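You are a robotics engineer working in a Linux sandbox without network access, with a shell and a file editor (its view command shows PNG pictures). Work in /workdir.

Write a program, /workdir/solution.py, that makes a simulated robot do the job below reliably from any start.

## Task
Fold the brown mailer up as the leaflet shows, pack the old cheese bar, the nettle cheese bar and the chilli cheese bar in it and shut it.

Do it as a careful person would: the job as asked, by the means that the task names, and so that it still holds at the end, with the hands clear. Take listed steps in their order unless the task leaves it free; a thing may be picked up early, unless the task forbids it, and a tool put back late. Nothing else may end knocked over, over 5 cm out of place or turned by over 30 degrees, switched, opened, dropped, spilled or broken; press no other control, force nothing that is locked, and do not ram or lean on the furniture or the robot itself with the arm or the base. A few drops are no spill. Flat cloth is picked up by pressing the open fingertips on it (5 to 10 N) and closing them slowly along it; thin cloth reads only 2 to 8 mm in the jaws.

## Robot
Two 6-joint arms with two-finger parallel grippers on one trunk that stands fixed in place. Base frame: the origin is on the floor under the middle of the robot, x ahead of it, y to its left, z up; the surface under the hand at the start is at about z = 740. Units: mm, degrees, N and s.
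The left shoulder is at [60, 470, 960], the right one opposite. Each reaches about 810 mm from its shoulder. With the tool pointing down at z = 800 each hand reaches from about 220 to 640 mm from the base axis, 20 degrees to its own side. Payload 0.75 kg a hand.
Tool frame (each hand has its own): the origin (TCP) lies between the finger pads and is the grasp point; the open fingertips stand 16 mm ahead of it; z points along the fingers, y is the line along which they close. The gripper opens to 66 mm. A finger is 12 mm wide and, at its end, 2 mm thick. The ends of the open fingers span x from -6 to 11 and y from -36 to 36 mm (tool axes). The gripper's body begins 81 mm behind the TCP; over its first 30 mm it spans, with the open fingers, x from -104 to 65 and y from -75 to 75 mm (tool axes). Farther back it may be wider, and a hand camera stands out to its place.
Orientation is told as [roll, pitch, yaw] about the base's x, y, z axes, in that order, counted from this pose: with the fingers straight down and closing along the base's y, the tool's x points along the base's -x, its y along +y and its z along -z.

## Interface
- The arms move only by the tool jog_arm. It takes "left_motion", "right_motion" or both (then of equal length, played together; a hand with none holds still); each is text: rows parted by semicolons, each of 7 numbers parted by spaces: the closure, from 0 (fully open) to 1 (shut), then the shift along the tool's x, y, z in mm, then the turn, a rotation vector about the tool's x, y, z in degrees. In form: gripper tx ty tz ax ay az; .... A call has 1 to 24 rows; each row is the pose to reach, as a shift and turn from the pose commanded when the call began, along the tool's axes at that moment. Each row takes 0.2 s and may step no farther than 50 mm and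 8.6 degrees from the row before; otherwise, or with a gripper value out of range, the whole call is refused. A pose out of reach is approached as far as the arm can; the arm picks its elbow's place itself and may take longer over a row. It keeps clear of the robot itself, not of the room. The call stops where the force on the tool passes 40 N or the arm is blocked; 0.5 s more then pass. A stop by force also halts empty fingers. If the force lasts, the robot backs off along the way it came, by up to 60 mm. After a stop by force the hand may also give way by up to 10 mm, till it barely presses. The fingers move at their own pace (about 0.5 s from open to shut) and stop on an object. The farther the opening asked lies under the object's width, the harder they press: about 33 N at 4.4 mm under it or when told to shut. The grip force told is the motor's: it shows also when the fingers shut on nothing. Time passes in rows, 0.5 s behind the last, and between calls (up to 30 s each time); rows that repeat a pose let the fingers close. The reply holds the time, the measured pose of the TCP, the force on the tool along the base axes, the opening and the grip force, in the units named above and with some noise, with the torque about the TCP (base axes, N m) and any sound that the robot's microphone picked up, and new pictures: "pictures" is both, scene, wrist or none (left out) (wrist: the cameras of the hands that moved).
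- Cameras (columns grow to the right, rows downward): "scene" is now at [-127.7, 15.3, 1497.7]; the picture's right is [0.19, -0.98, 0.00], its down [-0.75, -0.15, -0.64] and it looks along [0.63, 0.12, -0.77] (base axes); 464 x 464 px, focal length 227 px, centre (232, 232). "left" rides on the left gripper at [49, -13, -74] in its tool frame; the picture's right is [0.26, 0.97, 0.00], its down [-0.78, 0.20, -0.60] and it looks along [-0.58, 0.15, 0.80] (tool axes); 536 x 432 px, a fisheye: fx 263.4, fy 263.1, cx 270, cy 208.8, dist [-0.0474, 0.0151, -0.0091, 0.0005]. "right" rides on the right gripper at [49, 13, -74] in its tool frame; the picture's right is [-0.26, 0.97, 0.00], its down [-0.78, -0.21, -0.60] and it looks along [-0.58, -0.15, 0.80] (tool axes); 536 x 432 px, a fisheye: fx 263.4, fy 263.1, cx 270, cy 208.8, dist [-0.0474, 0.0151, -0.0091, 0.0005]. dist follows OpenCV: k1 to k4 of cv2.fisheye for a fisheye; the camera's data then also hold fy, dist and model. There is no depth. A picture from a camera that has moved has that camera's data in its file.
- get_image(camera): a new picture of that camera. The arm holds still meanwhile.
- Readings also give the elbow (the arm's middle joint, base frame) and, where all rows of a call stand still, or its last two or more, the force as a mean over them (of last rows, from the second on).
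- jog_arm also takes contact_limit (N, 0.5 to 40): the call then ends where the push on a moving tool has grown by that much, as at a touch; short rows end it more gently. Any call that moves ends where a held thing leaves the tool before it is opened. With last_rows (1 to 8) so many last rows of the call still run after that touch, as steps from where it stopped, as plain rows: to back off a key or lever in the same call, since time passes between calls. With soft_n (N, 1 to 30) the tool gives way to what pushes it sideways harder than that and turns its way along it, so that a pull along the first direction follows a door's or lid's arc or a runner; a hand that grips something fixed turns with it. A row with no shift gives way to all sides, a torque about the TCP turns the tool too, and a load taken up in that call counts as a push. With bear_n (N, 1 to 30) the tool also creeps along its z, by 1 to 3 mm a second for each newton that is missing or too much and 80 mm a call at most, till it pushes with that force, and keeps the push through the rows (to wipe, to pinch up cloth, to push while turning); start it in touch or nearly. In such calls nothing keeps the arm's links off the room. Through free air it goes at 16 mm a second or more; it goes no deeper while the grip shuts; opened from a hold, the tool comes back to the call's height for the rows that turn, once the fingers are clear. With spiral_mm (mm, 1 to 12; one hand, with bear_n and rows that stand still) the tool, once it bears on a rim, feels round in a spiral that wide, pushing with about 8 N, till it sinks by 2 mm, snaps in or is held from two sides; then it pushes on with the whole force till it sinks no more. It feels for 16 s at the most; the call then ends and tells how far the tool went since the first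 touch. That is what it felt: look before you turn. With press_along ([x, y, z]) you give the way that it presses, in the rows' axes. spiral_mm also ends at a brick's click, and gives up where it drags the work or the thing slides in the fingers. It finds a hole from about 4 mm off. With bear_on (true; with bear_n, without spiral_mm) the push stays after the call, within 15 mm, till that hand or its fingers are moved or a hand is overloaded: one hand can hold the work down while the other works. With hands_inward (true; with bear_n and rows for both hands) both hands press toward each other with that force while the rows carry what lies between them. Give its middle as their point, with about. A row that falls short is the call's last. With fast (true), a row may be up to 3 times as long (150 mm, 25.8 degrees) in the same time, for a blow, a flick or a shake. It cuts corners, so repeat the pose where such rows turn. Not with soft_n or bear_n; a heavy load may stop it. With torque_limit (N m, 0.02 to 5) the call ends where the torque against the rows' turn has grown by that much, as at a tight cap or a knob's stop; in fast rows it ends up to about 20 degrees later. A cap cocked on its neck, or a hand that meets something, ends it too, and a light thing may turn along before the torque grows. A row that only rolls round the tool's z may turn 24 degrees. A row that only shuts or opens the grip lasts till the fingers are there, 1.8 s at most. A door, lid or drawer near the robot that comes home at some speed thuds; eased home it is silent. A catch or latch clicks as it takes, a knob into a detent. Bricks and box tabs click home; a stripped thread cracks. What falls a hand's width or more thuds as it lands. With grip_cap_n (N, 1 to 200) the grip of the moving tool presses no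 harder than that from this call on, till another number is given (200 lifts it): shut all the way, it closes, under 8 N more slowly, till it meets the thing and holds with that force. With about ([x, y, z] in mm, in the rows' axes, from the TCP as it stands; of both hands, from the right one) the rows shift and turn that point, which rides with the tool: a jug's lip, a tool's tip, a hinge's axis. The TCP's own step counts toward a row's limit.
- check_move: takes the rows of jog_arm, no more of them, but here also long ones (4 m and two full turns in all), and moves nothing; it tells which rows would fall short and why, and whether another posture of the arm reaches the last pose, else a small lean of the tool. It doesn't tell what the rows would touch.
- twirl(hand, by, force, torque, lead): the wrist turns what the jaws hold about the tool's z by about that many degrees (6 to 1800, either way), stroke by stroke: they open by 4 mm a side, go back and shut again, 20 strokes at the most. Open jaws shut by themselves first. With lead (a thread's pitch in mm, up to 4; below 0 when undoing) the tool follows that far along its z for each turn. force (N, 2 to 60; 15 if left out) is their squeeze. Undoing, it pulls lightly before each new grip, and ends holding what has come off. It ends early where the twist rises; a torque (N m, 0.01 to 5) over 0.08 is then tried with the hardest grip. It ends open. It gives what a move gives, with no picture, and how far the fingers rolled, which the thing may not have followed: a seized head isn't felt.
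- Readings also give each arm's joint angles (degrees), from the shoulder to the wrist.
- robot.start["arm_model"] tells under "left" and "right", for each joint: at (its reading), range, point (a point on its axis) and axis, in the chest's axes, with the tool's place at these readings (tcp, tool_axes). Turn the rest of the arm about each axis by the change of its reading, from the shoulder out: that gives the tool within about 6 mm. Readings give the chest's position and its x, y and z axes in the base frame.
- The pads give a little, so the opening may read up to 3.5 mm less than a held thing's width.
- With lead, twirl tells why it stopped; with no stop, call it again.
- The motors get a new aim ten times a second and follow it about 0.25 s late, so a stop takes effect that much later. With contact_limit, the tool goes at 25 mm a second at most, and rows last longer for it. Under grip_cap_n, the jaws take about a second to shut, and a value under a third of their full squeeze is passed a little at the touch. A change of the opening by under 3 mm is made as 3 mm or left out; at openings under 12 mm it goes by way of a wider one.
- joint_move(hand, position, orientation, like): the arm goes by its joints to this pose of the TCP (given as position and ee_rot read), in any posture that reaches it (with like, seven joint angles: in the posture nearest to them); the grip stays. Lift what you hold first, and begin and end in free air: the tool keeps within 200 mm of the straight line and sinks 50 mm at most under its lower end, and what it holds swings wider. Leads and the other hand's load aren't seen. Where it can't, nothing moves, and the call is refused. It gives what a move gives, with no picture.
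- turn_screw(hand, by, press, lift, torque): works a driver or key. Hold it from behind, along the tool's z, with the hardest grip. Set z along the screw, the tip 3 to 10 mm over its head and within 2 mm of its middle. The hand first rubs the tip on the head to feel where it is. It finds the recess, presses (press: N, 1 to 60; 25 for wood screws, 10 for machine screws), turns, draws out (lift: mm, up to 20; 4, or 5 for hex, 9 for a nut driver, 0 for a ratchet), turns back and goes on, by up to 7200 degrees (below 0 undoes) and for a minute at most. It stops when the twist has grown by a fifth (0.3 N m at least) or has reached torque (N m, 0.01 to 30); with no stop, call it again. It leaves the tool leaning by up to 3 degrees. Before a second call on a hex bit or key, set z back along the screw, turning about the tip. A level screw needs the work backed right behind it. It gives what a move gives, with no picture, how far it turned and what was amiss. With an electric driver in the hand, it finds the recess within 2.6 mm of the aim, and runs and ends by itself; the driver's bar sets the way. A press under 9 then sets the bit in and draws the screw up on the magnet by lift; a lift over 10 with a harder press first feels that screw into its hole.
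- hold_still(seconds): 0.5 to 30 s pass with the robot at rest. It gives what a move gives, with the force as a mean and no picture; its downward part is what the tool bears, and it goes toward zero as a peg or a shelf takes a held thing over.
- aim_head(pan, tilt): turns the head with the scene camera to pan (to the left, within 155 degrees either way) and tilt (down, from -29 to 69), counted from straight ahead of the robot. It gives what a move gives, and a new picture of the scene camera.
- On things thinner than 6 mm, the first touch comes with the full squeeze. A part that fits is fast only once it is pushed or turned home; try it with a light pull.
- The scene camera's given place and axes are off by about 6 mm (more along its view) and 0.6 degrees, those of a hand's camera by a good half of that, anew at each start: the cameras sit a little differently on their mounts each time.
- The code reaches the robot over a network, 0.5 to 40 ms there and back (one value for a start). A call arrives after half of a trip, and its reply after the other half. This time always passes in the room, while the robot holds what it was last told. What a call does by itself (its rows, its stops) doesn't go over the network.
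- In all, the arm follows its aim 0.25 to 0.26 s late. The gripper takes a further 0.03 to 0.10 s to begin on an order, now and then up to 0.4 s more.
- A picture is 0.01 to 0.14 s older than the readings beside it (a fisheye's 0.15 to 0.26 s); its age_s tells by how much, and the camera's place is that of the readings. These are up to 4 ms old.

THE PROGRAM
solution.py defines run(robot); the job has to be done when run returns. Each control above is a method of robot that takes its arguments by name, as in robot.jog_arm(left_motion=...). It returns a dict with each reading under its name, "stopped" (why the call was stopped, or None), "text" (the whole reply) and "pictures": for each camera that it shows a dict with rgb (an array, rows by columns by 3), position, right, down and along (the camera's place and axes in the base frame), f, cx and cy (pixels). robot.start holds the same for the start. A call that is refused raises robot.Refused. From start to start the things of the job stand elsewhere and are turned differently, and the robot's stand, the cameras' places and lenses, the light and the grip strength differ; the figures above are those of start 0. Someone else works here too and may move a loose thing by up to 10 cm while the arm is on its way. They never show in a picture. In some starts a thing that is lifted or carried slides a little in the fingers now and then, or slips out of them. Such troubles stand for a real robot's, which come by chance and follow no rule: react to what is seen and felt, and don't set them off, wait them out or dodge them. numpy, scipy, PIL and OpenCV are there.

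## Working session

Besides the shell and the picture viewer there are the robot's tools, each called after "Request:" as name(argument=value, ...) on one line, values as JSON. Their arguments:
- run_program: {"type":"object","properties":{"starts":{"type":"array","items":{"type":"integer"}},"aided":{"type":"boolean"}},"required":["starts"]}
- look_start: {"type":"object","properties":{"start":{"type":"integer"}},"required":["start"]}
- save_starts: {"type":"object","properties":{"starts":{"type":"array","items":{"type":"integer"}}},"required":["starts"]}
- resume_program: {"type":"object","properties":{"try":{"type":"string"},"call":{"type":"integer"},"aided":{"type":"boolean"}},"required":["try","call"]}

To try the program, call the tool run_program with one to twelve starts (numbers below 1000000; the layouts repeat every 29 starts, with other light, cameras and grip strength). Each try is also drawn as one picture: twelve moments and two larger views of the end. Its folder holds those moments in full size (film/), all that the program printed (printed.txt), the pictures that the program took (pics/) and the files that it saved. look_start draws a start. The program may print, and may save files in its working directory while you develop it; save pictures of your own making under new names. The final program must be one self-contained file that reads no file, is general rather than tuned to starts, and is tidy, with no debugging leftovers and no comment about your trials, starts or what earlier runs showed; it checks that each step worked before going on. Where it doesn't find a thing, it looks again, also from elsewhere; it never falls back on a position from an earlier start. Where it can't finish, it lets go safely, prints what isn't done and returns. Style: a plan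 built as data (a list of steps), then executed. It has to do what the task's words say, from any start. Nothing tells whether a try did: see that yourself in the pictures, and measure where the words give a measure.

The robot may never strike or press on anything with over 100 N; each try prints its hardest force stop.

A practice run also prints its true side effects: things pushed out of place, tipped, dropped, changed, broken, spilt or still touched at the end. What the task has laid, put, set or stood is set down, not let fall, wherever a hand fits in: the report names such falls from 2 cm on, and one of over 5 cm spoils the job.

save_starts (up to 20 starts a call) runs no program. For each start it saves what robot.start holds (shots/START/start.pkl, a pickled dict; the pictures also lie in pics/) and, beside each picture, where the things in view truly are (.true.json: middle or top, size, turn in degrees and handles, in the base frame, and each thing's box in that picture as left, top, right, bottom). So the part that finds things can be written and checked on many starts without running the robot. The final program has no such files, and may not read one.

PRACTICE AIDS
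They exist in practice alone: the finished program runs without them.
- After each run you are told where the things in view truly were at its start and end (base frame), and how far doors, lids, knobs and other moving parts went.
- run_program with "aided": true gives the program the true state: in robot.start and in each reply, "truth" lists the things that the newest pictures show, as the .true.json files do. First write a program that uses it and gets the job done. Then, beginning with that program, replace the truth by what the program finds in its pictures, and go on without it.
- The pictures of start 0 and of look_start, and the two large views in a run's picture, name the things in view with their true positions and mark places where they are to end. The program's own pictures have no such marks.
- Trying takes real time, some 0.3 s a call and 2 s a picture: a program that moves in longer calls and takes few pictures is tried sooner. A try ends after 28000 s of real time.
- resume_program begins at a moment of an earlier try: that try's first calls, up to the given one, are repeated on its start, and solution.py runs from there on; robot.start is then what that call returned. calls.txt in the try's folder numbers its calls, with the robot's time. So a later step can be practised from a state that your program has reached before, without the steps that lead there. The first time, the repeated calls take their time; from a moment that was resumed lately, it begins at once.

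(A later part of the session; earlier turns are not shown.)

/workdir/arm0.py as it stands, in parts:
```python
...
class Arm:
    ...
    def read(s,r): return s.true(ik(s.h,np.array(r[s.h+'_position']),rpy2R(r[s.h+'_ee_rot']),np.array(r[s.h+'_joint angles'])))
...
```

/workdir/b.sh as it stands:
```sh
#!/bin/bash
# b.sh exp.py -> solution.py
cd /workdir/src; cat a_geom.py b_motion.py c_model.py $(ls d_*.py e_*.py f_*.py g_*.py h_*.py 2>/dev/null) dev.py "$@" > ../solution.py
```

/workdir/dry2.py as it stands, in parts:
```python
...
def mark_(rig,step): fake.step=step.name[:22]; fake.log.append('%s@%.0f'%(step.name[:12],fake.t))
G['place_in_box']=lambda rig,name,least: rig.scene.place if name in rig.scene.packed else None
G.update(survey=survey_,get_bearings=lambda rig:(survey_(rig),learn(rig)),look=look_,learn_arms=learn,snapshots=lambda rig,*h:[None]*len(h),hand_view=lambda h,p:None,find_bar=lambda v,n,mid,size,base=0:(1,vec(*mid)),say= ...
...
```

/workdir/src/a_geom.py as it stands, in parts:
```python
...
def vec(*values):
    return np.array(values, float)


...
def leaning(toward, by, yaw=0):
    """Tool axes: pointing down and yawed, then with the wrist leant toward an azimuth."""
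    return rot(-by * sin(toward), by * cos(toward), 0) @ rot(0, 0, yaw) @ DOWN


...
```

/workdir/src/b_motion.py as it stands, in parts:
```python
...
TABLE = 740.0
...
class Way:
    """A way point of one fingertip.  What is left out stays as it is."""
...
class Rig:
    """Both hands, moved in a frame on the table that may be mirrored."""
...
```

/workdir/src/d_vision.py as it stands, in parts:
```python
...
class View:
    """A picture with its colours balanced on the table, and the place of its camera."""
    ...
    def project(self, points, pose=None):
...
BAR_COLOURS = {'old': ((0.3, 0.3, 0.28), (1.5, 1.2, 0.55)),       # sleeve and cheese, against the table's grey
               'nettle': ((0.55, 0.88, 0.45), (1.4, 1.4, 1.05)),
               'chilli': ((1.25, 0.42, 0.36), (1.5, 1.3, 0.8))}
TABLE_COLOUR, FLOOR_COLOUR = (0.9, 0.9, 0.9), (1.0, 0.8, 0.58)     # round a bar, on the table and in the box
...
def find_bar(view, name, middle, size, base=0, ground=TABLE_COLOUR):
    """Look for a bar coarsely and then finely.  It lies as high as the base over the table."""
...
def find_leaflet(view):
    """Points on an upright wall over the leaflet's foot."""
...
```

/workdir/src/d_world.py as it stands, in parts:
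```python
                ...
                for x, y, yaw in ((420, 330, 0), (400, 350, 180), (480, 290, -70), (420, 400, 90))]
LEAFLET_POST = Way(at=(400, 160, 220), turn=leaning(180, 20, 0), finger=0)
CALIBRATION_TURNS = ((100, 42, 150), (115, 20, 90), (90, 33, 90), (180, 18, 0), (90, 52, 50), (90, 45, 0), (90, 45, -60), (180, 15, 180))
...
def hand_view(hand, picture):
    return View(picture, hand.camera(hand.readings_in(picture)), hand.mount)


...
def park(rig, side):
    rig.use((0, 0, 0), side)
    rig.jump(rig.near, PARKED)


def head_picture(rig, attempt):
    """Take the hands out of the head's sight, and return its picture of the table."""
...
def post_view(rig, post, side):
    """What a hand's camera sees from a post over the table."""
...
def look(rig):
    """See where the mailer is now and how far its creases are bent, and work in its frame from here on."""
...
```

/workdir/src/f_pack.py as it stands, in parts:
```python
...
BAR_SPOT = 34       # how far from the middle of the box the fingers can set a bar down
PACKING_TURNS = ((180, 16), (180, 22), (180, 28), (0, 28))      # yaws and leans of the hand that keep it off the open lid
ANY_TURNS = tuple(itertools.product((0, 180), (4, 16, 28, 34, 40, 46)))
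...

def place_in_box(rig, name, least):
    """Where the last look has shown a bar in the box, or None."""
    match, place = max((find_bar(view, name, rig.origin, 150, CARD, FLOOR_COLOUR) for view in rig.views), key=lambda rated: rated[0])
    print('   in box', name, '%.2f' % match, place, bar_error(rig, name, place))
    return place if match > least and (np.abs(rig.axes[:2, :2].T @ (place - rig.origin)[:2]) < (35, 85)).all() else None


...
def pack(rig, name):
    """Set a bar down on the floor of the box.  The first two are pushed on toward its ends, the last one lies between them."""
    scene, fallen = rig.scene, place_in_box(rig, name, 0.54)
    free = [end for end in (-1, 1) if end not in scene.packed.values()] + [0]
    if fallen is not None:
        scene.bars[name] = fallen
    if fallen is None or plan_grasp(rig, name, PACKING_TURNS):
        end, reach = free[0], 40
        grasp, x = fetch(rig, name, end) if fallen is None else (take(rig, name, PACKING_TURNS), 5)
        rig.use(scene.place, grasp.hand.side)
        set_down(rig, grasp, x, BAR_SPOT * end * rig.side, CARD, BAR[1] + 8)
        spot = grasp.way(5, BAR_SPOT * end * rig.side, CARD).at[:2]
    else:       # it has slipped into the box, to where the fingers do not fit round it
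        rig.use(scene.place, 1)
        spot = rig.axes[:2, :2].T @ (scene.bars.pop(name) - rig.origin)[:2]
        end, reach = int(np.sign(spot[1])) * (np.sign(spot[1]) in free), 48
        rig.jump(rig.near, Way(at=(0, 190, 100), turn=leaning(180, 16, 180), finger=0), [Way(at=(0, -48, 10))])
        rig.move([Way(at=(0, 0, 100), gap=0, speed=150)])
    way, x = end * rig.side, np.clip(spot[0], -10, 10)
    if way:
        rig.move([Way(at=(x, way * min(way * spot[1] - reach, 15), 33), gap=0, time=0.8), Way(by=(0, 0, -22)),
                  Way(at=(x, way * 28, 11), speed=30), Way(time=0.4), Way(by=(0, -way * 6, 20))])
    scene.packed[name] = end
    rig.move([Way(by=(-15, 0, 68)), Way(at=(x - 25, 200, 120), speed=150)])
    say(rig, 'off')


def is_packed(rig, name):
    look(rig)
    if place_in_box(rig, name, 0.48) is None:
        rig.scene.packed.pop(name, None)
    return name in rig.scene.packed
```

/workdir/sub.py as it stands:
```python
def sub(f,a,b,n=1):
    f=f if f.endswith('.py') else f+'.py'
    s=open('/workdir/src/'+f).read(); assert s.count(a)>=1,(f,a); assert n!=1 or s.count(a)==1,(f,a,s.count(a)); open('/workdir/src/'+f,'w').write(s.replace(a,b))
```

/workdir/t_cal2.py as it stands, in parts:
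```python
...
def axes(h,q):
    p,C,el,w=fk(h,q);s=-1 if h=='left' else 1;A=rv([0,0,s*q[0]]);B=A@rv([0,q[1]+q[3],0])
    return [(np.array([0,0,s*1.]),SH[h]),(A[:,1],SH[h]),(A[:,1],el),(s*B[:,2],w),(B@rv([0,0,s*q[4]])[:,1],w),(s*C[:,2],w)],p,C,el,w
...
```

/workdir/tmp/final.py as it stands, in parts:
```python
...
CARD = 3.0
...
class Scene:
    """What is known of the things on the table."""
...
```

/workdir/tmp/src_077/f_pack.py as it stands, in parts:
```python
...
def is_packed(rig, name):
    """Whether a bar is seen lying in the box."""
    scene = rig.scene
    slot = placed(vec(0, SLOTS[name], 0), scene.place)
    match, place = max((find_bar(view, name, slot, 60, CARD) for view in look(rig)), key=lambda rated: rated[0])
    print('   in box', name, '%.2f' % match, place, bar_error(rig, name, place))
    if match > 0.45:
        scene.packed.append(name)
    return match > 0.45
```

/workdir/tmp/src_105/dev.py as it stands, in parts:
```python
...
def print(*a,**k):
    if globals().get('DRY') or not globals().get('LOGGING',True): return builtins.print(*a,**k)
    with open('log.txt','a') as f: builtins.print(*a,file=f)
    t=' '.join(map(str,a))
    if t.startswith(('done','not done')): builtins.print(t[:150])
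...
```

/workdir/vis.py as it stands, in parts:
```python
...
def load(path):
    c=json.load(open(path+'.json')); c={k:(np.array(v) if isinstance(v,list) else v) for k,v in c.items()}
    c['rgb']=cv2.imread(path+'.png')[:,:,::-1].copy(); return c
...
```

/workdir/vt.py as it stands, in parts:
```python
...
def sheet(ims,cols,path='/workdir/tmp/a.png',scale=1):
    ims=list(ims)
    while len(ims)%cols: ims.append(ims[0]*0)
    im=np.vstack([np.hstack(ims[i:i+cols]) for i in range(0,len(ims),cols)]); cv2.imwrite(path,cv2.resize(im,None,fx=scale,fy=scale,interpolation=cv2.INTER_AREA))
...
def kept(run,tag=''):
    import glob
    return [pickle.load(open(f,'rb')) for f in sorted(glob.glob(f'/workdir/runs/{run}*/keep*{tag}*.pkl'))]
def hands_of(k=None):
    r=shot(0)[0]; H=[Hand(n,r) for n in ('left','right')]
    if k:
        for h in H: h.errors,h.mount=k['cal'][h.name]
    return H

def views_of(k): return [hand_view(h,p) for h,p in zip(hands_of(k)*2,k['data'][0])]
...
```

Request:
run_program(starts=[64,231,236])

```text
start 64: the program ran to its end; ended at 1409 s after 942 calls; force stops 0; side effects: none; picture: runs/106_start64/film.png
truly, at the start (base frame, mm): brown mailer middle [378.0, -1.0, 741.0], turned -58.0 degrees; old cheese bar middle [444.0, 382.0, 749.0], turned -126.0 degrees; brown mailer inside top [381.0, 1.0, 743.0], turned -58.0 degrees; nettle cheese bar middle [663.0, 161.0, 749.0], turned -60.0 degrees; chilli cheese bar middle [584.0, -268.0, 749.0], turned -58.0 degrees; brown mailer right front ear middle [369.0, -154.0, 741.0], turned to -0.0 degrees (shut 90.0, open 0.0); brown mailer right outer wall middle [447.0, -114.0, 741.0], turned to -0.0 degrees (shut 90.0, open 0.0); brown mailer right wall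 top middle [464.0, -142.0, 741.0], turned to 0.0 degrees (shut 90.0, open 0.0); brown mailer right inner wall middle [481.0, -170.0, 741.0], turned to 0.0 degrees (shut 90.0, open 0.0); brown mailer front wall middle [302.0, -47.0, 741.0], turned to 0.0 degrees (shut 90.0, open 0.0); brown mailer right back ear middle [518.0, -63.0, 741.0], turned to 0.0 degrees (shut 90.0, open 0.0); brown mailer back wall middle [453.0, 45.0, 741.0], turned to -0.0 degrees (shut 90.0, open 0.0); brown mailer left wall top middle [291.0, 141.0, 741.0], turned to 0.0 degrees (shut 90.0, open 0.0); brown mailer left inner wall middle [274.0, 168.0, 741.0], turned to 0.0 degrees (shut 90.0, open 0.0); brown mailer left outer wall middle [308.0, 113.0, 741.0], turned to -0.0 degrees (shut 90.0, open 0.0); brown mailer right lid wing middle [588.0, -6.0, 741.0], turned to 0.0 degrees (shut 90.0, open 0.0)
truly, at the end (base frame, mm): brown mailer left wall top middle [396.0, 116.0, 801.0], turned to 87.5 degrees (shut 90.0, open 0.0); brown mailer left outer wall middle [397.0, 119.0, 771.0], turned to 89.5 degrees (shut 90.0, open 0.0); brown mailer left lid wing middle [396.0, 108.0, 776.0], turned to 90.8 degrees (shut 90.0, open 0.0); brown mailer right wall top middle [385.0, -84.0, 801.0], turned to 88.1 degrees (shut 90.0, open 0.0); brown mailer right outer wall middle [385.0, -87.0, 771.0], turned to 89.5 degrees (shut 90.0, open 0.0); brown mailer right inner wall middle [385.0, -80.0, 772.0], turned to 91.2 degrees (shut 90.0, open 0.0)
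truly, parts that move: brown mailer right front ear turns from 90 (shut) to 0 (open) degrees: -0 at the start, -22 to 149.5 on the way, 89.5 at the end; brown mailer right outer wall turns from 90 (shut) to 0 (open) degrees: -0 at the start, -0.1 to 90.4 on the way, 89.5 at the end; brown mailer right wall top turns from 90 (shut) to 0 (open) degrees: 0 at the start, 0 to 97.9 on the way, 88.1 at the end; brown mailer right inner wall turns from 90 (shut) to 0 (open) degrees: 0 at the start, 0 to 109.9 on the way, 91.2 at the end; brown mailer front wall turns from 90 (shut) to 0 (open) degrees: 0 at the start, 0 to 144.2 on the way, 89.3 at the end; brown mailer right back ear turns from 90 (shut) to 0 (open) degrees: 0 at the start, -3 to 147 on the way, 89.5 at the end; brown mailer back wall turns from 90 (shut) to 0 (open) degrees: -0 at the start, -0 to 143.2 on the way, 91.2 at the end; brown mailer left wall top turns from 90 (shut) to 0 (open) degrees: 0 at the start, -0.1 to 99 on the way, 87.5 at the end
done

start 231: the program ran to its end; ended at 1453 s after 959 calls; force stops 0; side effects: none; picture: runs/106_start231/film.png
truly, at the start (base frame, mm): brown mailer middle [326.0, 60.0, 741.0], turned -104.0 degrees; old cheese bar middle [480.0, 418.0, 749.0], turned -174.0 degrees; brown mailer inside top [330.0, 59.0, 743.0], turned -104.0 degrees; nettle cheese bar middle [326.0, 435.0, 749.0], turned 44.0 degrees; chilli cheese bar middle [524.0, -285.0, 749.0], turned -145.0 degrees; brown mailer right outer wall middle [294.0, -69.0, 741.0], turned to -0.0 degrees (shut 90.0, open 0.0); brown mailer right front ear middle [211.0, -41.0, 741.0], turned to -0.0 degrees (shut 90.0, open 0.0); brown mailer right wall top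 middle [286.0, -101.0, 741.0], turned to 0.0 degrees (shut 90.0, open 0.0); brown mailer front wall middle [241.0, 81.0, 741.0], turned to 0.0 degrees (shut 90.0, open 0.0); brown mailer right inner wall middle [278.0, -133.0, 741.0], turned to 0.0 degrees (shut 90.0, open 0.0); brown mailer right back ear middle [380.0, -84.0, 741.0], turned to 0.0 degrees (shut 90.0, open 0.0); brown mailer back wall middle [412.0, 38.0, 741.0], turned to -0.0 degrees (shut 90.0, open 0.0); brown mailer left inner wall middle [375.0, 252.0, 741.0], turned to 0.0 degrees (shut 90.0, open 0.0); brown mailer left wall top middle [367.0, 220.0, 741.0], turned to 0.0 degrees (shut 90.0, open 0.0); brown mailer right lid wing middle [470.0, -94.0, 741.0], turned to 0.0 degrees (shut 90.0, open 0.0); brown mailer lid middle [497.0, 17.0, 741.0], turned to -0.0 degrees (shut 90.0, open 0.0)
truly, at the end (base frame, mm): brown mailer right wall top middle [390.0, -110.0, 801.0], turned to 89.5 degrees (shut 90.0, open 0.0); brown mailer left wall top middle [374.0, 90.0, 801.0], turned to 88.0 degrees (shut 90.0, open 0.0); brown mailer right outer wall middle [390.0, -113.0, 771.0], turned to 89.5 degrees (shut 90.0, open 0.0); brown mailer left outer wall middle [373.0, 94.0, 771.0], turned to 89.5 degrees (shut 90.0, open 0.0); brown mailer right inner wall middle [389.0, -106.0, 772.0], turned to 89.8 degrees (shut 90.0, open 0.0); brown mailer left lid wing middle [375.0, 82.0, 776.0], turned to 90.9 degrees (shut 90.0, open 0.0)
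truly, parts that move: brown mailer right outer wall turns from 90 (shut) to 0 (open) degrees: -0 at the start, -0.1 to 90.3 on the way, 89.5 at the end; brown mailer right front ear turns from 90 (shut) to 0 (open) degrees: -0 at the start, -19.3 to 145.9 on the way, 89.5 at the end; brown mailer right wall top turns from 90 (shut) to 0 (open) degrees: 0 at the start, 0 to 92.3 on the way, 89.5 at the end; brown mailer front wall turns from 90 (shut) to 0 (open) degrees: 0 at the start, 0 to 143.2 on the way, 89.4 at the end; brown mailer right inner wall turns from 90 (shut) to 0 (open) degrees: 0 at the start, 0 to 109.3 on the way, 89.8 at the end; brown mailer right back ear turns from 90 (shut) to 0 (open) degrees: 0 at the start, -14.9 to 149.9 on the way, 89.5 at the end; brown mailer back wall turns from 90 (shut) to 0 (open) degrees: -0 at the start, -0 to 141.6 on the way, 91.1 at the end; brown mailer left inner wall turns from 90 (shut) to 0 (open) degrees: 0 at the start, 0 to 107.5 on the way, 91.3 at the end
done

start 236: the program ran to its end; ended at 1423 s after 950 calls; force stops 0; side effects: none; picture: runs/106_start236/film.png
truly, at the start (base frame, mm): brown mailer middle [369.0, -18.0, 741.0], turned -117.0 degrees; old cheese bar middle [357.0, 320.0, 749.0], turned -145.0 degrees; brown mailer inside top [373.0, -20.0, 743.0], turned -117.0 degrees; nettle cheese bar middle [590.0, 206.0, 749.0], turned -164.0 degrees; chilli cheese bar middle [488.0, -354.0, 749.0], turned -33.0 degrees; brown mailer left front ear middle [348.0, 133.0, 741.0], turned to -0.0 degrees (shut 90.0, open 0.0); brown mailer left inner wall middle [458.0, 159.0, 741.0], turned to 0.0 degrees (shut 90.0, open 0.0); brown mailer left wall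 top middle [443.0, 130.0, 741.0], turned to 0.0 degrees (shut 90.0, open 0.0); brown mailer left outer wall middle [429.0, 100.0, 741.0], turned to -0.0 degrees (shut 90.0, open 0.0); brown mailer front wall middle [290.0, 21.0, 741.0], turned to 0.0 degrees (shut 90.0, open 0.0); brown mailer right front ear middle [235.0, -92.0, 741.0], turned to -0.0 degrees (shut 90.0, open 0.0); brown mailer left back ear middle [504.0, 55.0, 741.0], turned to 0.0 degrees (shut 90.0, open 0.0); brown mailer right outer wall middle [310.0, -137.0, 741.0], turned to -0.0 degrees (shut 90.0, open 0.0); brown mailer right wall top middle [295.0, -167.0, 741.0], turned to 0.0 degrees (shut 90.0, open 0.0); brown mailer right inner wall middle [281.0, -196.0, 741.0], turned to 0.0 degrees (shut 90.0, open 0.0); brown mailer right back ear middle [391.0, -170.0, 741.0], turned to 0.0 degrees (shut 90.0, open 0.0)
truly, at the end (base frame, mm): brown mailer right wall top middle [398.0, -104.0, 801.0], turned to 90.2 degrees (shut 90.0, open 0.0); brown mailer left wall top middle [365.0, 94.0, 800.0], turned to 92.2 degrees (shut 90.0, open 0.0); brown mailer right outer wall middle [398.0, -107.0, 771.0], turned to 89.5 degrees (shut 90.0, open 0.0); brown mailer left outer wall middle [364.0, 97.0, 771.0], turned to 89.5 degrees (shut 90.0, open 0.0); brown mailer right inner wall middle [397.0, -100.0, 771.0], turned to 89.1 degrees (shut 90.0, open 0.0); brown mailer left lid wing middle [367.0, 85.0, 776.0], turned to 92.2 degrees (shut 90.0, open 0.0)
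truly, parts that move: brown mailer left front ear turns from 90 (shut) to 0 (open) degrees: -0 at the start, -12.1 to 147.1 on the way, 89.5 at the end; brown mailer left inner wall turns from 90 (shut) to 0 (open) degrees: 0 at the start, 0 to 107.1 on the way, 87.1 at the end; brown mailer left wall top turns from 90 (shut) to 0 (open) degrees: 0 at the start, 0 to 99.4 on the way, 92.2 at the end; brown mailer left outer wall turns from 90 (shut) to 0 (open) degrees: -0 at the start, -0.1 to 90.3 on the way, 89.5 at the end; brown mailer front wall turns from 90 (shut) to 0 (open) degrees: 0 at the start, 0 to 140.6 on the way, 89.3 at the end; brown mailer right front ear turns from 90 (shut) to 0 (open) degrees: -0 at the start, -12.1 to 146.3 on the way, 89.5 at the end; brown mailer left back ear turns from 90 (shut) to 0 (open) degrees: 0 at the start, -1 to 146.2 on the way, 89.5 at the end; brown mailer right outer wall turns from 90 (shut) to 0 (open) degrees: -0 at the start, -0.1 to 90.4 on the way, 89.5 at the end
done
```

```bash
cd /workdir; for s in 64 231 236; do echo "-- $s"; grep -h '^[a-z].*: \|^found\|^calib\|^head\|UNEXP\|in box.*\[' runs/106_start$s/log.txt | cut -c1-130 | awk '!/in box/ || $4>0.47'; tail -2 runs/106_start$s/log.txt | cut -c1-120; done; python3 final.py; python3 -c "import solution"; md5sum solution.py; cp solution.py tmp/final_107.py
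```

```text
-- 64
found [375.7   6.5  32. ] leaflet [706.  53. 740.] [ 750.  179. 1020.]
calibrated 1.0 [8, 8]
head 0.9393139841688655 [ 4.5 -0.8 -2.7] [-0.2  0.1 -0.5]
   in box old 0.72 [394.9 -44.9  -2. ] None
   in box nettle 0.61 [398.   60.5 167. ] None
   in box chilli 0.73 [395.    8.1  -4. ] None
1406 LOOK 391,14,-4 m0.87/1441 
done
-- 231
found [325.6  62.4 -14.8] leaflet [ 652. -108.  740.] [ 729.  296. 1020.]
calibrated 1.0 [8, 8]
head 0.9628571428571429 [-4.1 -2.2  6.9] [-0.2 -0.3  0.9]
lay the blank out: the fingers missed the chilli bar
lay the blank out: stopped (right hand): the held thing left the tool; the commanded pose is now the measured one
   in box old 0.72 [398.3 -56.6   7. ] None
   in box nettle 0.63 [388.1  47.    0. ] None
pack the chilli cheese bar: stopped (right hand): the held thing left the tool; the commanded pose is now the measured one
pack the chilli cheese bar: stopped in row 5 (right hand): the held thing left the tool; the commanded pose is now the measured on
   in box chilli 0.75 [389.2  -7.5   6. ] None
1449 LOOK 387,-6,5 m0.88/1438 
done
-- 236
found [377.6 -19.9 -26.8] leaflet [625.  74. 740.] [ 663.  164. 1020.]
calibrated 1.0 [8, 8]
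head 0.9831730769230769 [-8.2  0.1  8. ] [-0.1  0.1  0.4]
   in box old 0.49 [395.9  70.6   7. ] None
   in box old 0.68 [398.2 -58.8  11. ] None
   in box nettle 0.59 [379.2  50.3   2. ] None
   in box chilli 0.71 [386.6  -4.9   9. ] None
1420 LOOK 384,-5,9 m0.83/1461 
done
undefined set()
unused {None, 'run', '__init__', '_'}
attrs never read set()
 unused in rise {'hand'}
2047 lines, longest 150 prints ["print(f'{step.name}: {trouble}')", "print('not done: ' + '; '.join(step.name for step in plan) if plan else 'done')"]
92036fb02cb9aadd5c04504bbda4dde3  solution.py
```

View /workdir/runs/106_start64/film.png

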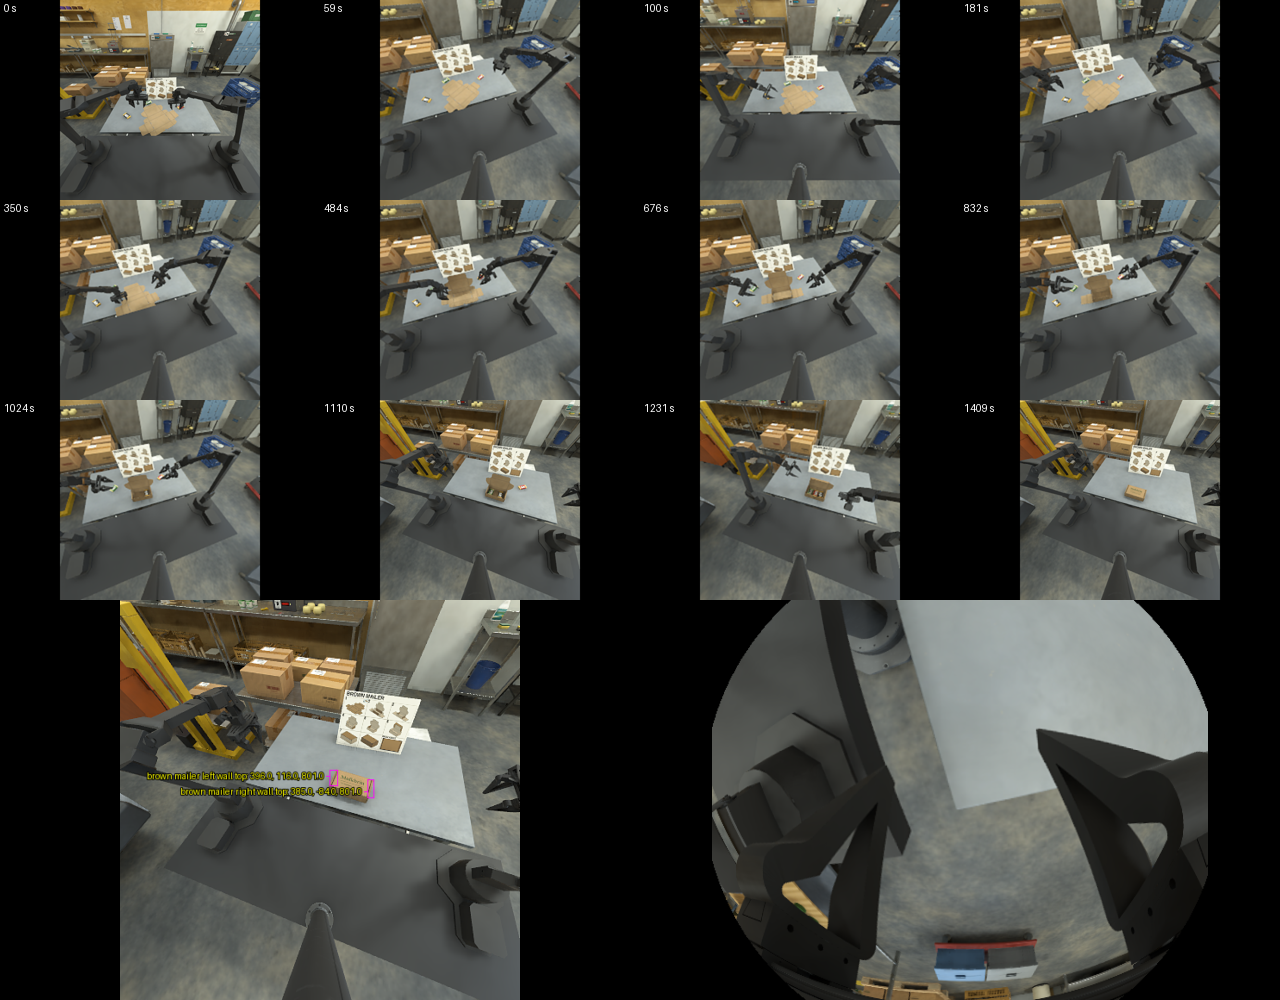

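```bash
cd /workdir; cat > t_box.py <<'E'
exec(open('vt.py').read())
import glob
from multiprocessing import Pool
def one(d):
    out=[]; done=set()
    for f in sorted(glob.glob(d+'/keep*look.pkl')):
        k=pickle.load(open(f,'rb')); n=len(k['packed'])
        if k['angles'].get(('inner',1),0)<80 or k['angles'].get(('inner',-1),0)<80 or n in done or k['angles'].get('tuck',0)>20 or ('inner',1) in k['before'] or ('inner',-1) in k['before']: continue
        done.add(n); V=views_of(k)
        for b in list(BAR_COLOURS)[max(n-1,0):n+1]:
            out.append((b,b in k['packed'],max(find_bar(v,b,vec(*k['place'][:2],TABLE),150,CARD,FLOOR_COLOUR)[0] for v in V),d))
    return out
if __name__=='__main__':
    with Pool(2) as P: R=sum(P.map(one,[d for p in ('082','086','087','098','106') for d in glob.glob('runs/%s_*'%p)]),[])
    for b in BAR_COLOURS:
        t,f=[sorted(r[2] for r in R if r[:2]==(b,w)) for w in (True,False)]; print(b,len(t),'true',np.array(t[:4]),'false',np.array(f[-4:]))
    ims=[]
    for s in (64,236):
        k=kept('106_start%d'%s,'search'); k=[q for q in k if abs(q['data'][0]['position'][1])<200]
        for q in k[-1:]:
            v=hand_view(hands_of(q)[q['data'][1]=='right'],q['data'][0]); im=np.clip(v.rgb[:,:,::-1]*170,0,255).astype(np.uint8); im[v.clear==0]//=2
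            for u in v.project(find_leaflet(v)): cv2.circle(im,tuple(u.astype(int)),1,(0,0,255),-1)
            ims.append(im[::-1,::-1])
    sheet(ims,2)
E
time python3 t_box.py
```

```text
old 33 true [0.63 0.65 0.65 0.65] false [0.5  0.51 0.52 0.53]
nettle 31 true [0.58 0.59 0.59 0.6 ] false [0.41 0.41 0.41 0.41]
chilli 30 true [0.69 0.7  0.71 0.71] false [0.35 0.36 0.36 0.37]
real	0m45.217s
user	1m20.195s
sys	0m2.153s
```

View /workdir/tmp/a.png

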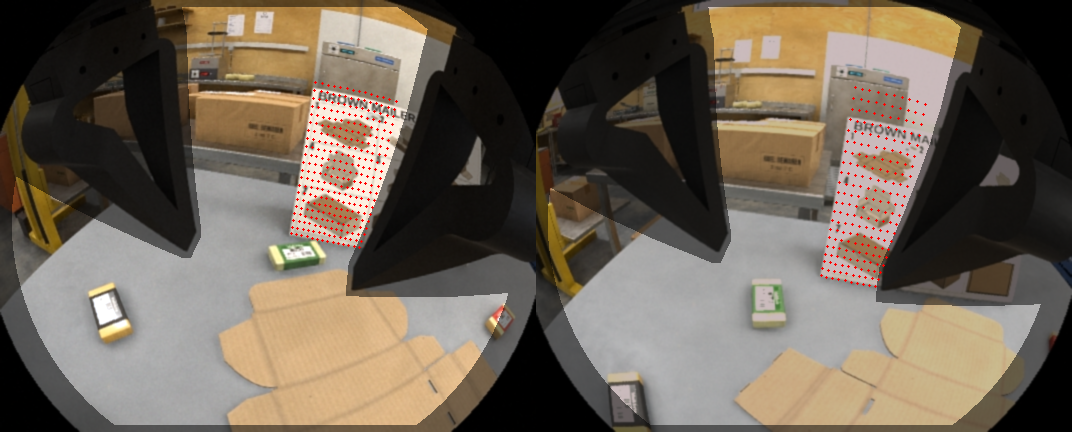

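```bash
cd /workdir; python3 - <<'E'
from sub import sub
sub('d_world',"LEAFLET_POST = Way(at=(400, 160, 220), turn=leaning(180, 20, 0), finger=0)","LEAFLET_POST = Way(at=(430, 130, 240), turn=leaning(180, 44, 0), finger=0)")
sub('f_pack',"def place_in_box(rig, name, least):","def place_in_box(rig, name):")
sub('f_pack',"    return place if match > least and (np.abs(rig.axes[:2, :2].T @ (place - rig.origin)[:2]) < (35, 85)).all() else None\n",
"""    if match > IN_BOX_MATCH[name] and (np.abs(rig.axes[:2, :2].T @ (place - rig.origin)[:2]) < (35, 85)).all():
        return place
""")
sub('f_pack',"    scene, fallen = rig.scene, place_in_box(rig, name, 0.54)\n","    scene = rig.scene\n    fallen = None if name in scene.bars else place_in_box(rig, name)\n")
sub('f_pack',"place_in_box(rig, name, 0.48)","place_in_box(rig, name)")
sub('f_pack',"PACKING_TURNS = ","IN_BOX_MATCH = {'old': 0.58, 'nettle': 0.48, 'chilli': 0.5}     # a shadow in the box looks somewhat like the dark sleeve\nPACKING_TURNS = ")
s=open('dry2.py').read().replace("lambda rig,name,least:","lambda rig,name:"); open('dry2.py','w').write(s)
E
cat > src/x2.py <<'E'
def run(robot):
    rig=Rig(robot,Scene())
    for side in (1,-1): park(rig,side)
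    for side in (1,-1):
        L=find_leaflet(post_view(rig,LEAFLET_POST,side)); builtins.print(side,L.min(0,initial=999),L.max(0,initial=-999))
    L=find_leaflet(View(head_picture(rig,0))); builtins.print('head',L.min(0,initial=999),L.max(0,initial=-999))
E
./b.sh x2.py
```

```text
(no output)
```

Request:
run_program(starts=[64,236,9], aided=true)

```text
start 64: the program ran to its end; ended at 21 s after 19 calls; force stops 0; side effects: none; picture: runs/107_start64/film.png
truly, at the start (base frame, mm): brown mailer middle [378.0, -1.0, 741.0], turned -58.0 degrees; old cheese bar middle [444.0, 382.0, 749.0], turned -126.0 degrees; brown mailer inside top [381.0, 1.0, 743.0], turned -58.0 degrees; nettle cheese bar middle [663.0, 161.0, 749.0], turned -60.0 degrees; chilli cheese bar middle [584.0, -268.0, 749.0], turned -58.0 degrees; brown mailer right front ear middle [369.0, -154.0, 741.0], turned to -0.0 degrees (shut 90.0, open 0.0); brown mailer right outer wall middle [447.0, -114.0, 741.0], turned to -0.0 degrees (shut 90.0, open 0.0); brown mailer right wall top middle [464.0, -142.0, 741.0], turned to 0.0 degrees (shut 90.0, open 0.0); brown mailer right inner wall middle [481.0, -170.0, 741.0], turned to 0.0 degrees (shut 90.0, open 0.0); brown mailer front wall middle [302.0, -47.0, 741.0], turned to 0.0 degrees (shut 90.0, open 0.0); brown mailer right back ear middle [518.0, -63.0, 741.0], turned to 0.0 degrees (shut 90.0, open 0.0); brown mailer back wall middle [453.0, 45.0, 741.0], turned to -0.0 degrees (shut 90.0, open 0.0); brown mailer left wall top middle [291.0, 141.0, 741.0], turned to 0.0 degrees (shut 90.0, open 0.0); brown mailer left inner wall middle [274.0, 168.0, 741.0], turned to 0.0 degrees (shut 90.0, open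 0.0); brown mailer left outer wall middle [308.0, 113.0, 741.0], turned to -0.0 degrees (shut 90.0, open 0.0); brown mailer right lid wing middle [588.0, -6.0, 741.0], turned to 0.0 degrees (shut 90.0, open 0.0)
truly, at the end (base frame, mm): brown mailer middle [378.0, -1.0, 741.0], turned -58.0 degrees; old cheese bar middle [444.0, 382.0, 749.0], turned -126.0 degrees; brown mailer inside top [381.0, 1.0, 743.0], turned -58.0 degrees; nettle cheese bar middle [663.0, 161.0, 749.0], turned -60.0 degrees; chilli cheese bar middle [584.0, -268.0, 749.0], turned -58.0 degrees; brown mailer left inner wall middle [274.0, 168.0, 741.0], turned to 0.0 degrees (shut 90.0, open 0.0); brown mailer right front ear middle [369.0, -154.0, 741.0], turned to -0.0 degrees (shut 90.0, open 0.0); brown mailer left wall top middle [291.0, 141.0, 741.0], turned to 0.0 degrees (shut 90.0, open 0.0); brown mailer left back ear middle [386.0, 152.0, 741.0], turned to 0.0 degrees (shut 90.0, open 0.0); brown mailer left lid wing middle [469.0, 188.0, 741.0], turned to 0.0 degrees (shut 90.0, open 0.0); brown mailer right inner wall middle [481.0, -170.0, 741.0], turned to 0.0 degrees (shut 90.0, open 0.0); brown mailer left outer wall middle [308.0, 113.0, 741.0], turned to -0.0 degrees (shut 90.0, open 0.0); brown mailer right wall top middle [464.0, -142.0, 741.0], turned to 0.0 degrees (shut 90.0, open 0.0)
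truly, parts that move: brown mailer right front ear turns from 90 (shut) to 0 (open) degrees: -0 at the start, -0 to -0 on the way, -0 at the end; brown mailer right outer wall turns from 90 (shut) to 0 (open) degrees: -0 at the start, -0 to -0 on the way, -0 at the end; brown mailer right wall top turns from 90 (shut) to 0 (open) degrees: 0 at the start, 0 to 0 on the way, 0 at the end; brown mailer right inner wall turns from 90 (shut) to 0 (open) degrees: 0 at the start, 0 to 0 on the way, 0 at the end; brown mailer front wall turns from 90 (shut) to 0 (open) degrees: 0 at the start, 0 to 0 on the way, 0 at the end; brown mailer right back ear turns from 90 (shut) to 0 (open) degrees: 0 at the start, 0 to 0 on the way, 0 at the end; brown mailer back wall turns from 90 (shut) to 0 (open) degrees: -0 at the start, -0 to -0 on the way, -0 at the end; brown mailer left wall top turns from 90 (shut) to 0 (open) degrees: 0 at the start, 0 to 0 on the way, 0 at the end
1 [ 703. -196.  740.] [ 753.  194. 1020.]
-1 [ 709. -226.  740.] [ 801.  203. 1020.]
head [ 550.  -445.6  740. ] [ 651. -130. 1020.]

start 236: the program ran to its end; ended at 22 s after 20 calls; force stops 0; side effects: none; picture: runs/107_start236/film.png
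truly, at the start (base frame, mm): brown mailer middle [369.0, -18.0, 741.0], turned -117.0 degrees; old cheese bar middle [357.0, 320.0, 749.0], turned -145.0 degrees; brown mailer inside top [373.0, -20.0, 743.0], turned -117.0 degrees; nettle cheese bar middle [590.0, 206.0, 749.0], turned -164.0 degrees; chilli cheese bar middle [488.0, -354.0, 749.0], turned -33.0 degrees; brown mailer left front ear middle [348.0, 133.0, 741.0], turned to -0.0 degrees (shut 90.0, open 0.0); brown mailer left inner wall middle [458.0, 159.0, 741.0], turned to 0.0 degrees (shut 90.0, open 0.0); brown mailer left wall top middle [443.0, 130.0, 741.0], turned to 0.0 degrees (shut 90.0, open 0.0); brown mailer left outer wall middle [429.0, 100.0, 741.0], turned to -0.0 degrees (shut 90.0, open 0.0); brown mailer front wall middle [290.0, 21.0, 741.0], turned to 0.0 degrees (shut 90.0, open 0.0); brown mailer right front ear middle [235.0, -92.0, 741.0], turned to -0.0 degrees (shut 90.0, open 0.0); brown mailer left back ear middle [504.0, 55.0, 741.0], turned to 0.0 degrees (shut 90.0, open 0.0); brown mailer right outer wall middle [310.0, -137.0, 741.0], turned to -0.0 degrees (shut 90.0, open 0.0); brown mailer right wall top middle [295.0, -167.0, 741.0], turned to 0.0 degrees (shut 90.0, open 0.0); brown mailer right inner wall middle [281.0, -196.0, 741.0], turned to 0.0 degrees (shut 90.0, open 0.0); brown mailer right back ear middle [391.0, -170.0, 741.0], turned to 0.0 degrees (shut 90.0, open 0.0)
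truly, at the end (base frame, mm): brown mailer middle [369.0, -18.0, 741.0], turned -117.0 degrees; old cheese bar middle [357.0, 320.0, 749.0], turned -145.0 degrees; brown mailer inside top [373.0, -20.0, 743.0], turned -117.0 degrees; nettle cheese bar middle [590.0, 206.0, 749.0], turned -164.0 degrees; chilli cheese bar middle [488.0, -354.0, 749.0], turned -33.0 degrees; brown mailer right inner wall middle [281.0, -196.0, 741.0], turned to 0.0 degrees (shut 90.0, open 0.0); brown mailer right wall top middle [295.0, -167.0, 741.0], turned to 0.0 degrees (shut 90.0, open 0.0); brown mailer right back ear middle [391.0, -170.0, 741.0], turned to 0.0 degrees (shut 90.0, open 0.0); brown mailer right lid wing middle [476.0, -199.0, 741.0], turned to 0.0 degrees (shut 90.0, open 0.0); brown mailer right outer wall middle [310.0, -137.0, 741.0], turned to -0.0 degrees (shut 90.0, open 0.0); brown mailer left front ear middle [348.0, 133.0, 741.0], turned to -0.0 degrees (shut 90.0, open 0.0); brown mailer left inner wall middle [458.0, 159.0, 741.0], turned to 0.0 degrees (shut 90.0, open 0.0); brown mailer left wall top middle [443.0, 130.0, 741.0], turned to 0.0 degrees (shut 90.0, open 0.0)
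truly, parts that move: brown mailer left front ear turns from 90 (shut) to 0 (open) degrees: -0 at the start, -0 to -0 on the way, -0 at the end; brown mailer left inner wall turns from 90 (shut) to 0 (open) degrees: 0 at the start, 0 to 0 on the way, 0 at the end; brown mailer left wall top turns from 90 (shut) to 0 (open) degrees: 0 at the start, 0 to 0 on the way, 0 at the end; brown mailer left outer wall turns from 90 (shut) to 0 (open) degrees: -0 at the start, -0 to -0 on the way, -0 at the end; brown mailer front wall turns from 90 (shut) to 0 (open) degrees: 0 at the start, 0 to 0 on the way, 0 at the end; brown mailer right front ear turns from 90 (shut) to 0 (open) degrees: -0 at the start, -0 to -0 on the way, -0 at the end; brown mailer left back ear turns from 90 (shut) to 0 (open) degrees: 0 at the start, 0 to 0 on the way, 0 at the end; brown mailer right outer wall turns from 90 (shut) to 0 (open) degrees: -0 at the start, -0 to -0 on the way, -0 at the end
1 [ 583.  -399.8  740. ] [ 704.8  173.  1020. ]
-1 [ 673.  -279.1  740. ] [ 753.  161. 1020.]
head [ 676.  -143.7  740. ] [ 732.  125. 1020.]

start 9: the program ran to its end; ended at 21 s after 19 calls; force stops 0; side effects: none; picture: runs/107_start9/film.png
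truly, at the start (base frame, mm): brown mailer middle [274.0, -137.0, 741.0], turned -67.0 degrees; old cheese bar middle [424.0, 118.0, 749.0], turned -15.0 degrees; brown mailer inside top [277.0, -135.0, 743.0], turned -67.0 degrees; nettle cheese bar middle [600.0, 226.0, 749.0], turned -173.0 degrees; chilli cheese bar middle [443.0, -387.0, 749.0], turned 146.0 degrees; brown mailer left lid wing middle [391.0, 38.0, 741.0], turned to 0.0 degrees (shut 90.0, open 0.0); brown mailer left back ear middle [304.0, 14.0, 741.0], turned to 0.0 degrees (shut 90.0, open 0.0); brown mailer left wall top middle [208.0, 16.0, 741.0], turned to 0.0 degrees (shut 90.0, open 0.0); brown mailer left outer wall middle [221.0, -14.0, 741.0], turned to -0.0 degrees (shut 90.0, open 0.0); brown mailer left inner wall middle [195.0, 45.0, 741.0], turned to 0.0 degrees (shut 90.0, open 0.0); brown mailer lid middle [435.0, -67.0, 741.0], turned to -0.0 degrees (shut 90.0, open 0.0); brown mailer back wall middle [355.0, -101.0, 741.0], turned to -0.0 degrees (shut 90.0, open 0.0); brown mailer tuck flap middle [511.0, -34.0, 741.0], turned to -0.0 degrees (shut 90.0, open 0.0); brown mailer left front ear middle [144.0, -55.0, 741.0], turned to -0.0 degrees (shut 90.0, open 0.0); brown mailer right inner wall middle [352.0, -319.0, 741.0], turned to 0.0 degrees (shut 90.0, open 0.0); brown mailer right wall top middle [339.0, -289.0, 741.0], turned to 0.0 degrees (shut 90.0, open 0.0)
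truly, at the end (base frame, mm): brown mailer middle [274.0, -137.0, 741.0], turned -67.0 degrees; old cheese bar middle [424.0, 118.0, 749.0], turned -15.0 degrees; brown mailer inside top [277.0, -135.0, 743.0], turned -67.0 degrees; nettle cheese bar middle [600.0, 226.0, 749.0], turned -173.0 degrees; chilli cheese bar middle [443.0, -387.0, 749.0], turned 146.0 degrees; brown mailer right inner wall middle [352.0, -319.0, 741.0], turned to 0.0 degrees (shut 90.0, open 0.0); brown mailer right wall top middle [339.0, -289.0, 741.0], turned to 0.0 degrees (shut 90.0, open 0.0); brown mailer right front ear middle [243.0, -287.0, 741.0], turned to -0.0 degrees (shut 90.0, open 0.0); brown mailer right outer wall middle [326.0, -259.0, 741.0], turned to -0.0 degrees (shut 90.0, open 0.0); brown mailer right back ear middle [404.0, -218.0, 741.0], turned to 0.0 degrees (shut 90.0, open 0.0); brown mailer front wall middle [193.0, -171.0, 741.0], turned to 0.0 degrees (shut 90.0, open 0.0); brown mailer right lid wing middle [481.0, -171.0, 741.0], turned to 0.0 degrees (shut 90.0, open 0.0); brown mailer back wall middle [355.0, -101.0, 741.0], turned to -0.0 degrees (shut 90.0, open 0.0)
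truly, parts that move: brown mailer left lid wing turns from 90 (shut) to 0 (open) degrees: 0 at the start, 0 to 0 on the way, 0 at the end; brown mailer left back ear turns from 90 (shut) to 0 (open) degrees: 0 at the start, 0 to 0 on the way, 0 at the end; brown mailer left wall top turns from 90 (shut) to 0 (open) degrees: 0 at the start, 0 to 0 on the way, 0 at the end; brown mailer left outer wall turns from 90 (shut) to 0 (open) degrees: -0 at the start, -0 to -0 on the way, -0 at the end; brown mailer left inner wall turns from 90 (shut) to 0 (open) degrees: 0 at the start, 0 to 0 on the way, 0 at the end; brown mailer lid turns from 90 (shut) to 0 (open) degrees: -0 at the start, -0 to -0 on the way, -0 at the end; brown mailer back wall turns from 90 (shut) to 0 (open) degrees: -0 at the start, -0 to -0 on the way, -0 at the end; brown mailer tuck flap turns from 90 (shut) to 0 (open) degrees: -0 at the start, -0 to -0 on the way, -0 at the end
1 [ 661. -373.  740.] [ 726.   92. 1020.]
-1 [ 622.  -336.4  740. ] [ 663.   71. 1020.]
head [ 631. -300.  740.] [ 677.5  110.  1020. ]
```

```bash
cd /workdir; ./b.sh; timeout 300 python3 dry2.py 3 | cut -c1-300; python3 final.py; python3 -c "import solution"; cp solution.py tmp/final_108.py; rm -rf tmp/src_108; cp -r src tmp/src_108; md5sum solution.py
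```

```text
3 lead -1 t1065 c570 cpu7 moved old [560.  260.    9.4] | moved nettle [440.  440.  -33.9] | moved chilli [ 520.  -360.    41.9] | drop [np.float64(2.7), np.float64(2.7)] | done 
      raise the fron/base:6
undefined set()
unused {None, '__init__', 'run', '_'}
attrs never read set()
 unused in rise {'hand'}
2050 lines, longest 150 prints ["print(f'{step.name}: {trouble}')", "print('not done: ' + '; '.join(step.name for step in plan) if plan else 'done')"]
f8b4674ab7175fc5006048179a47b63e  solution.py
```

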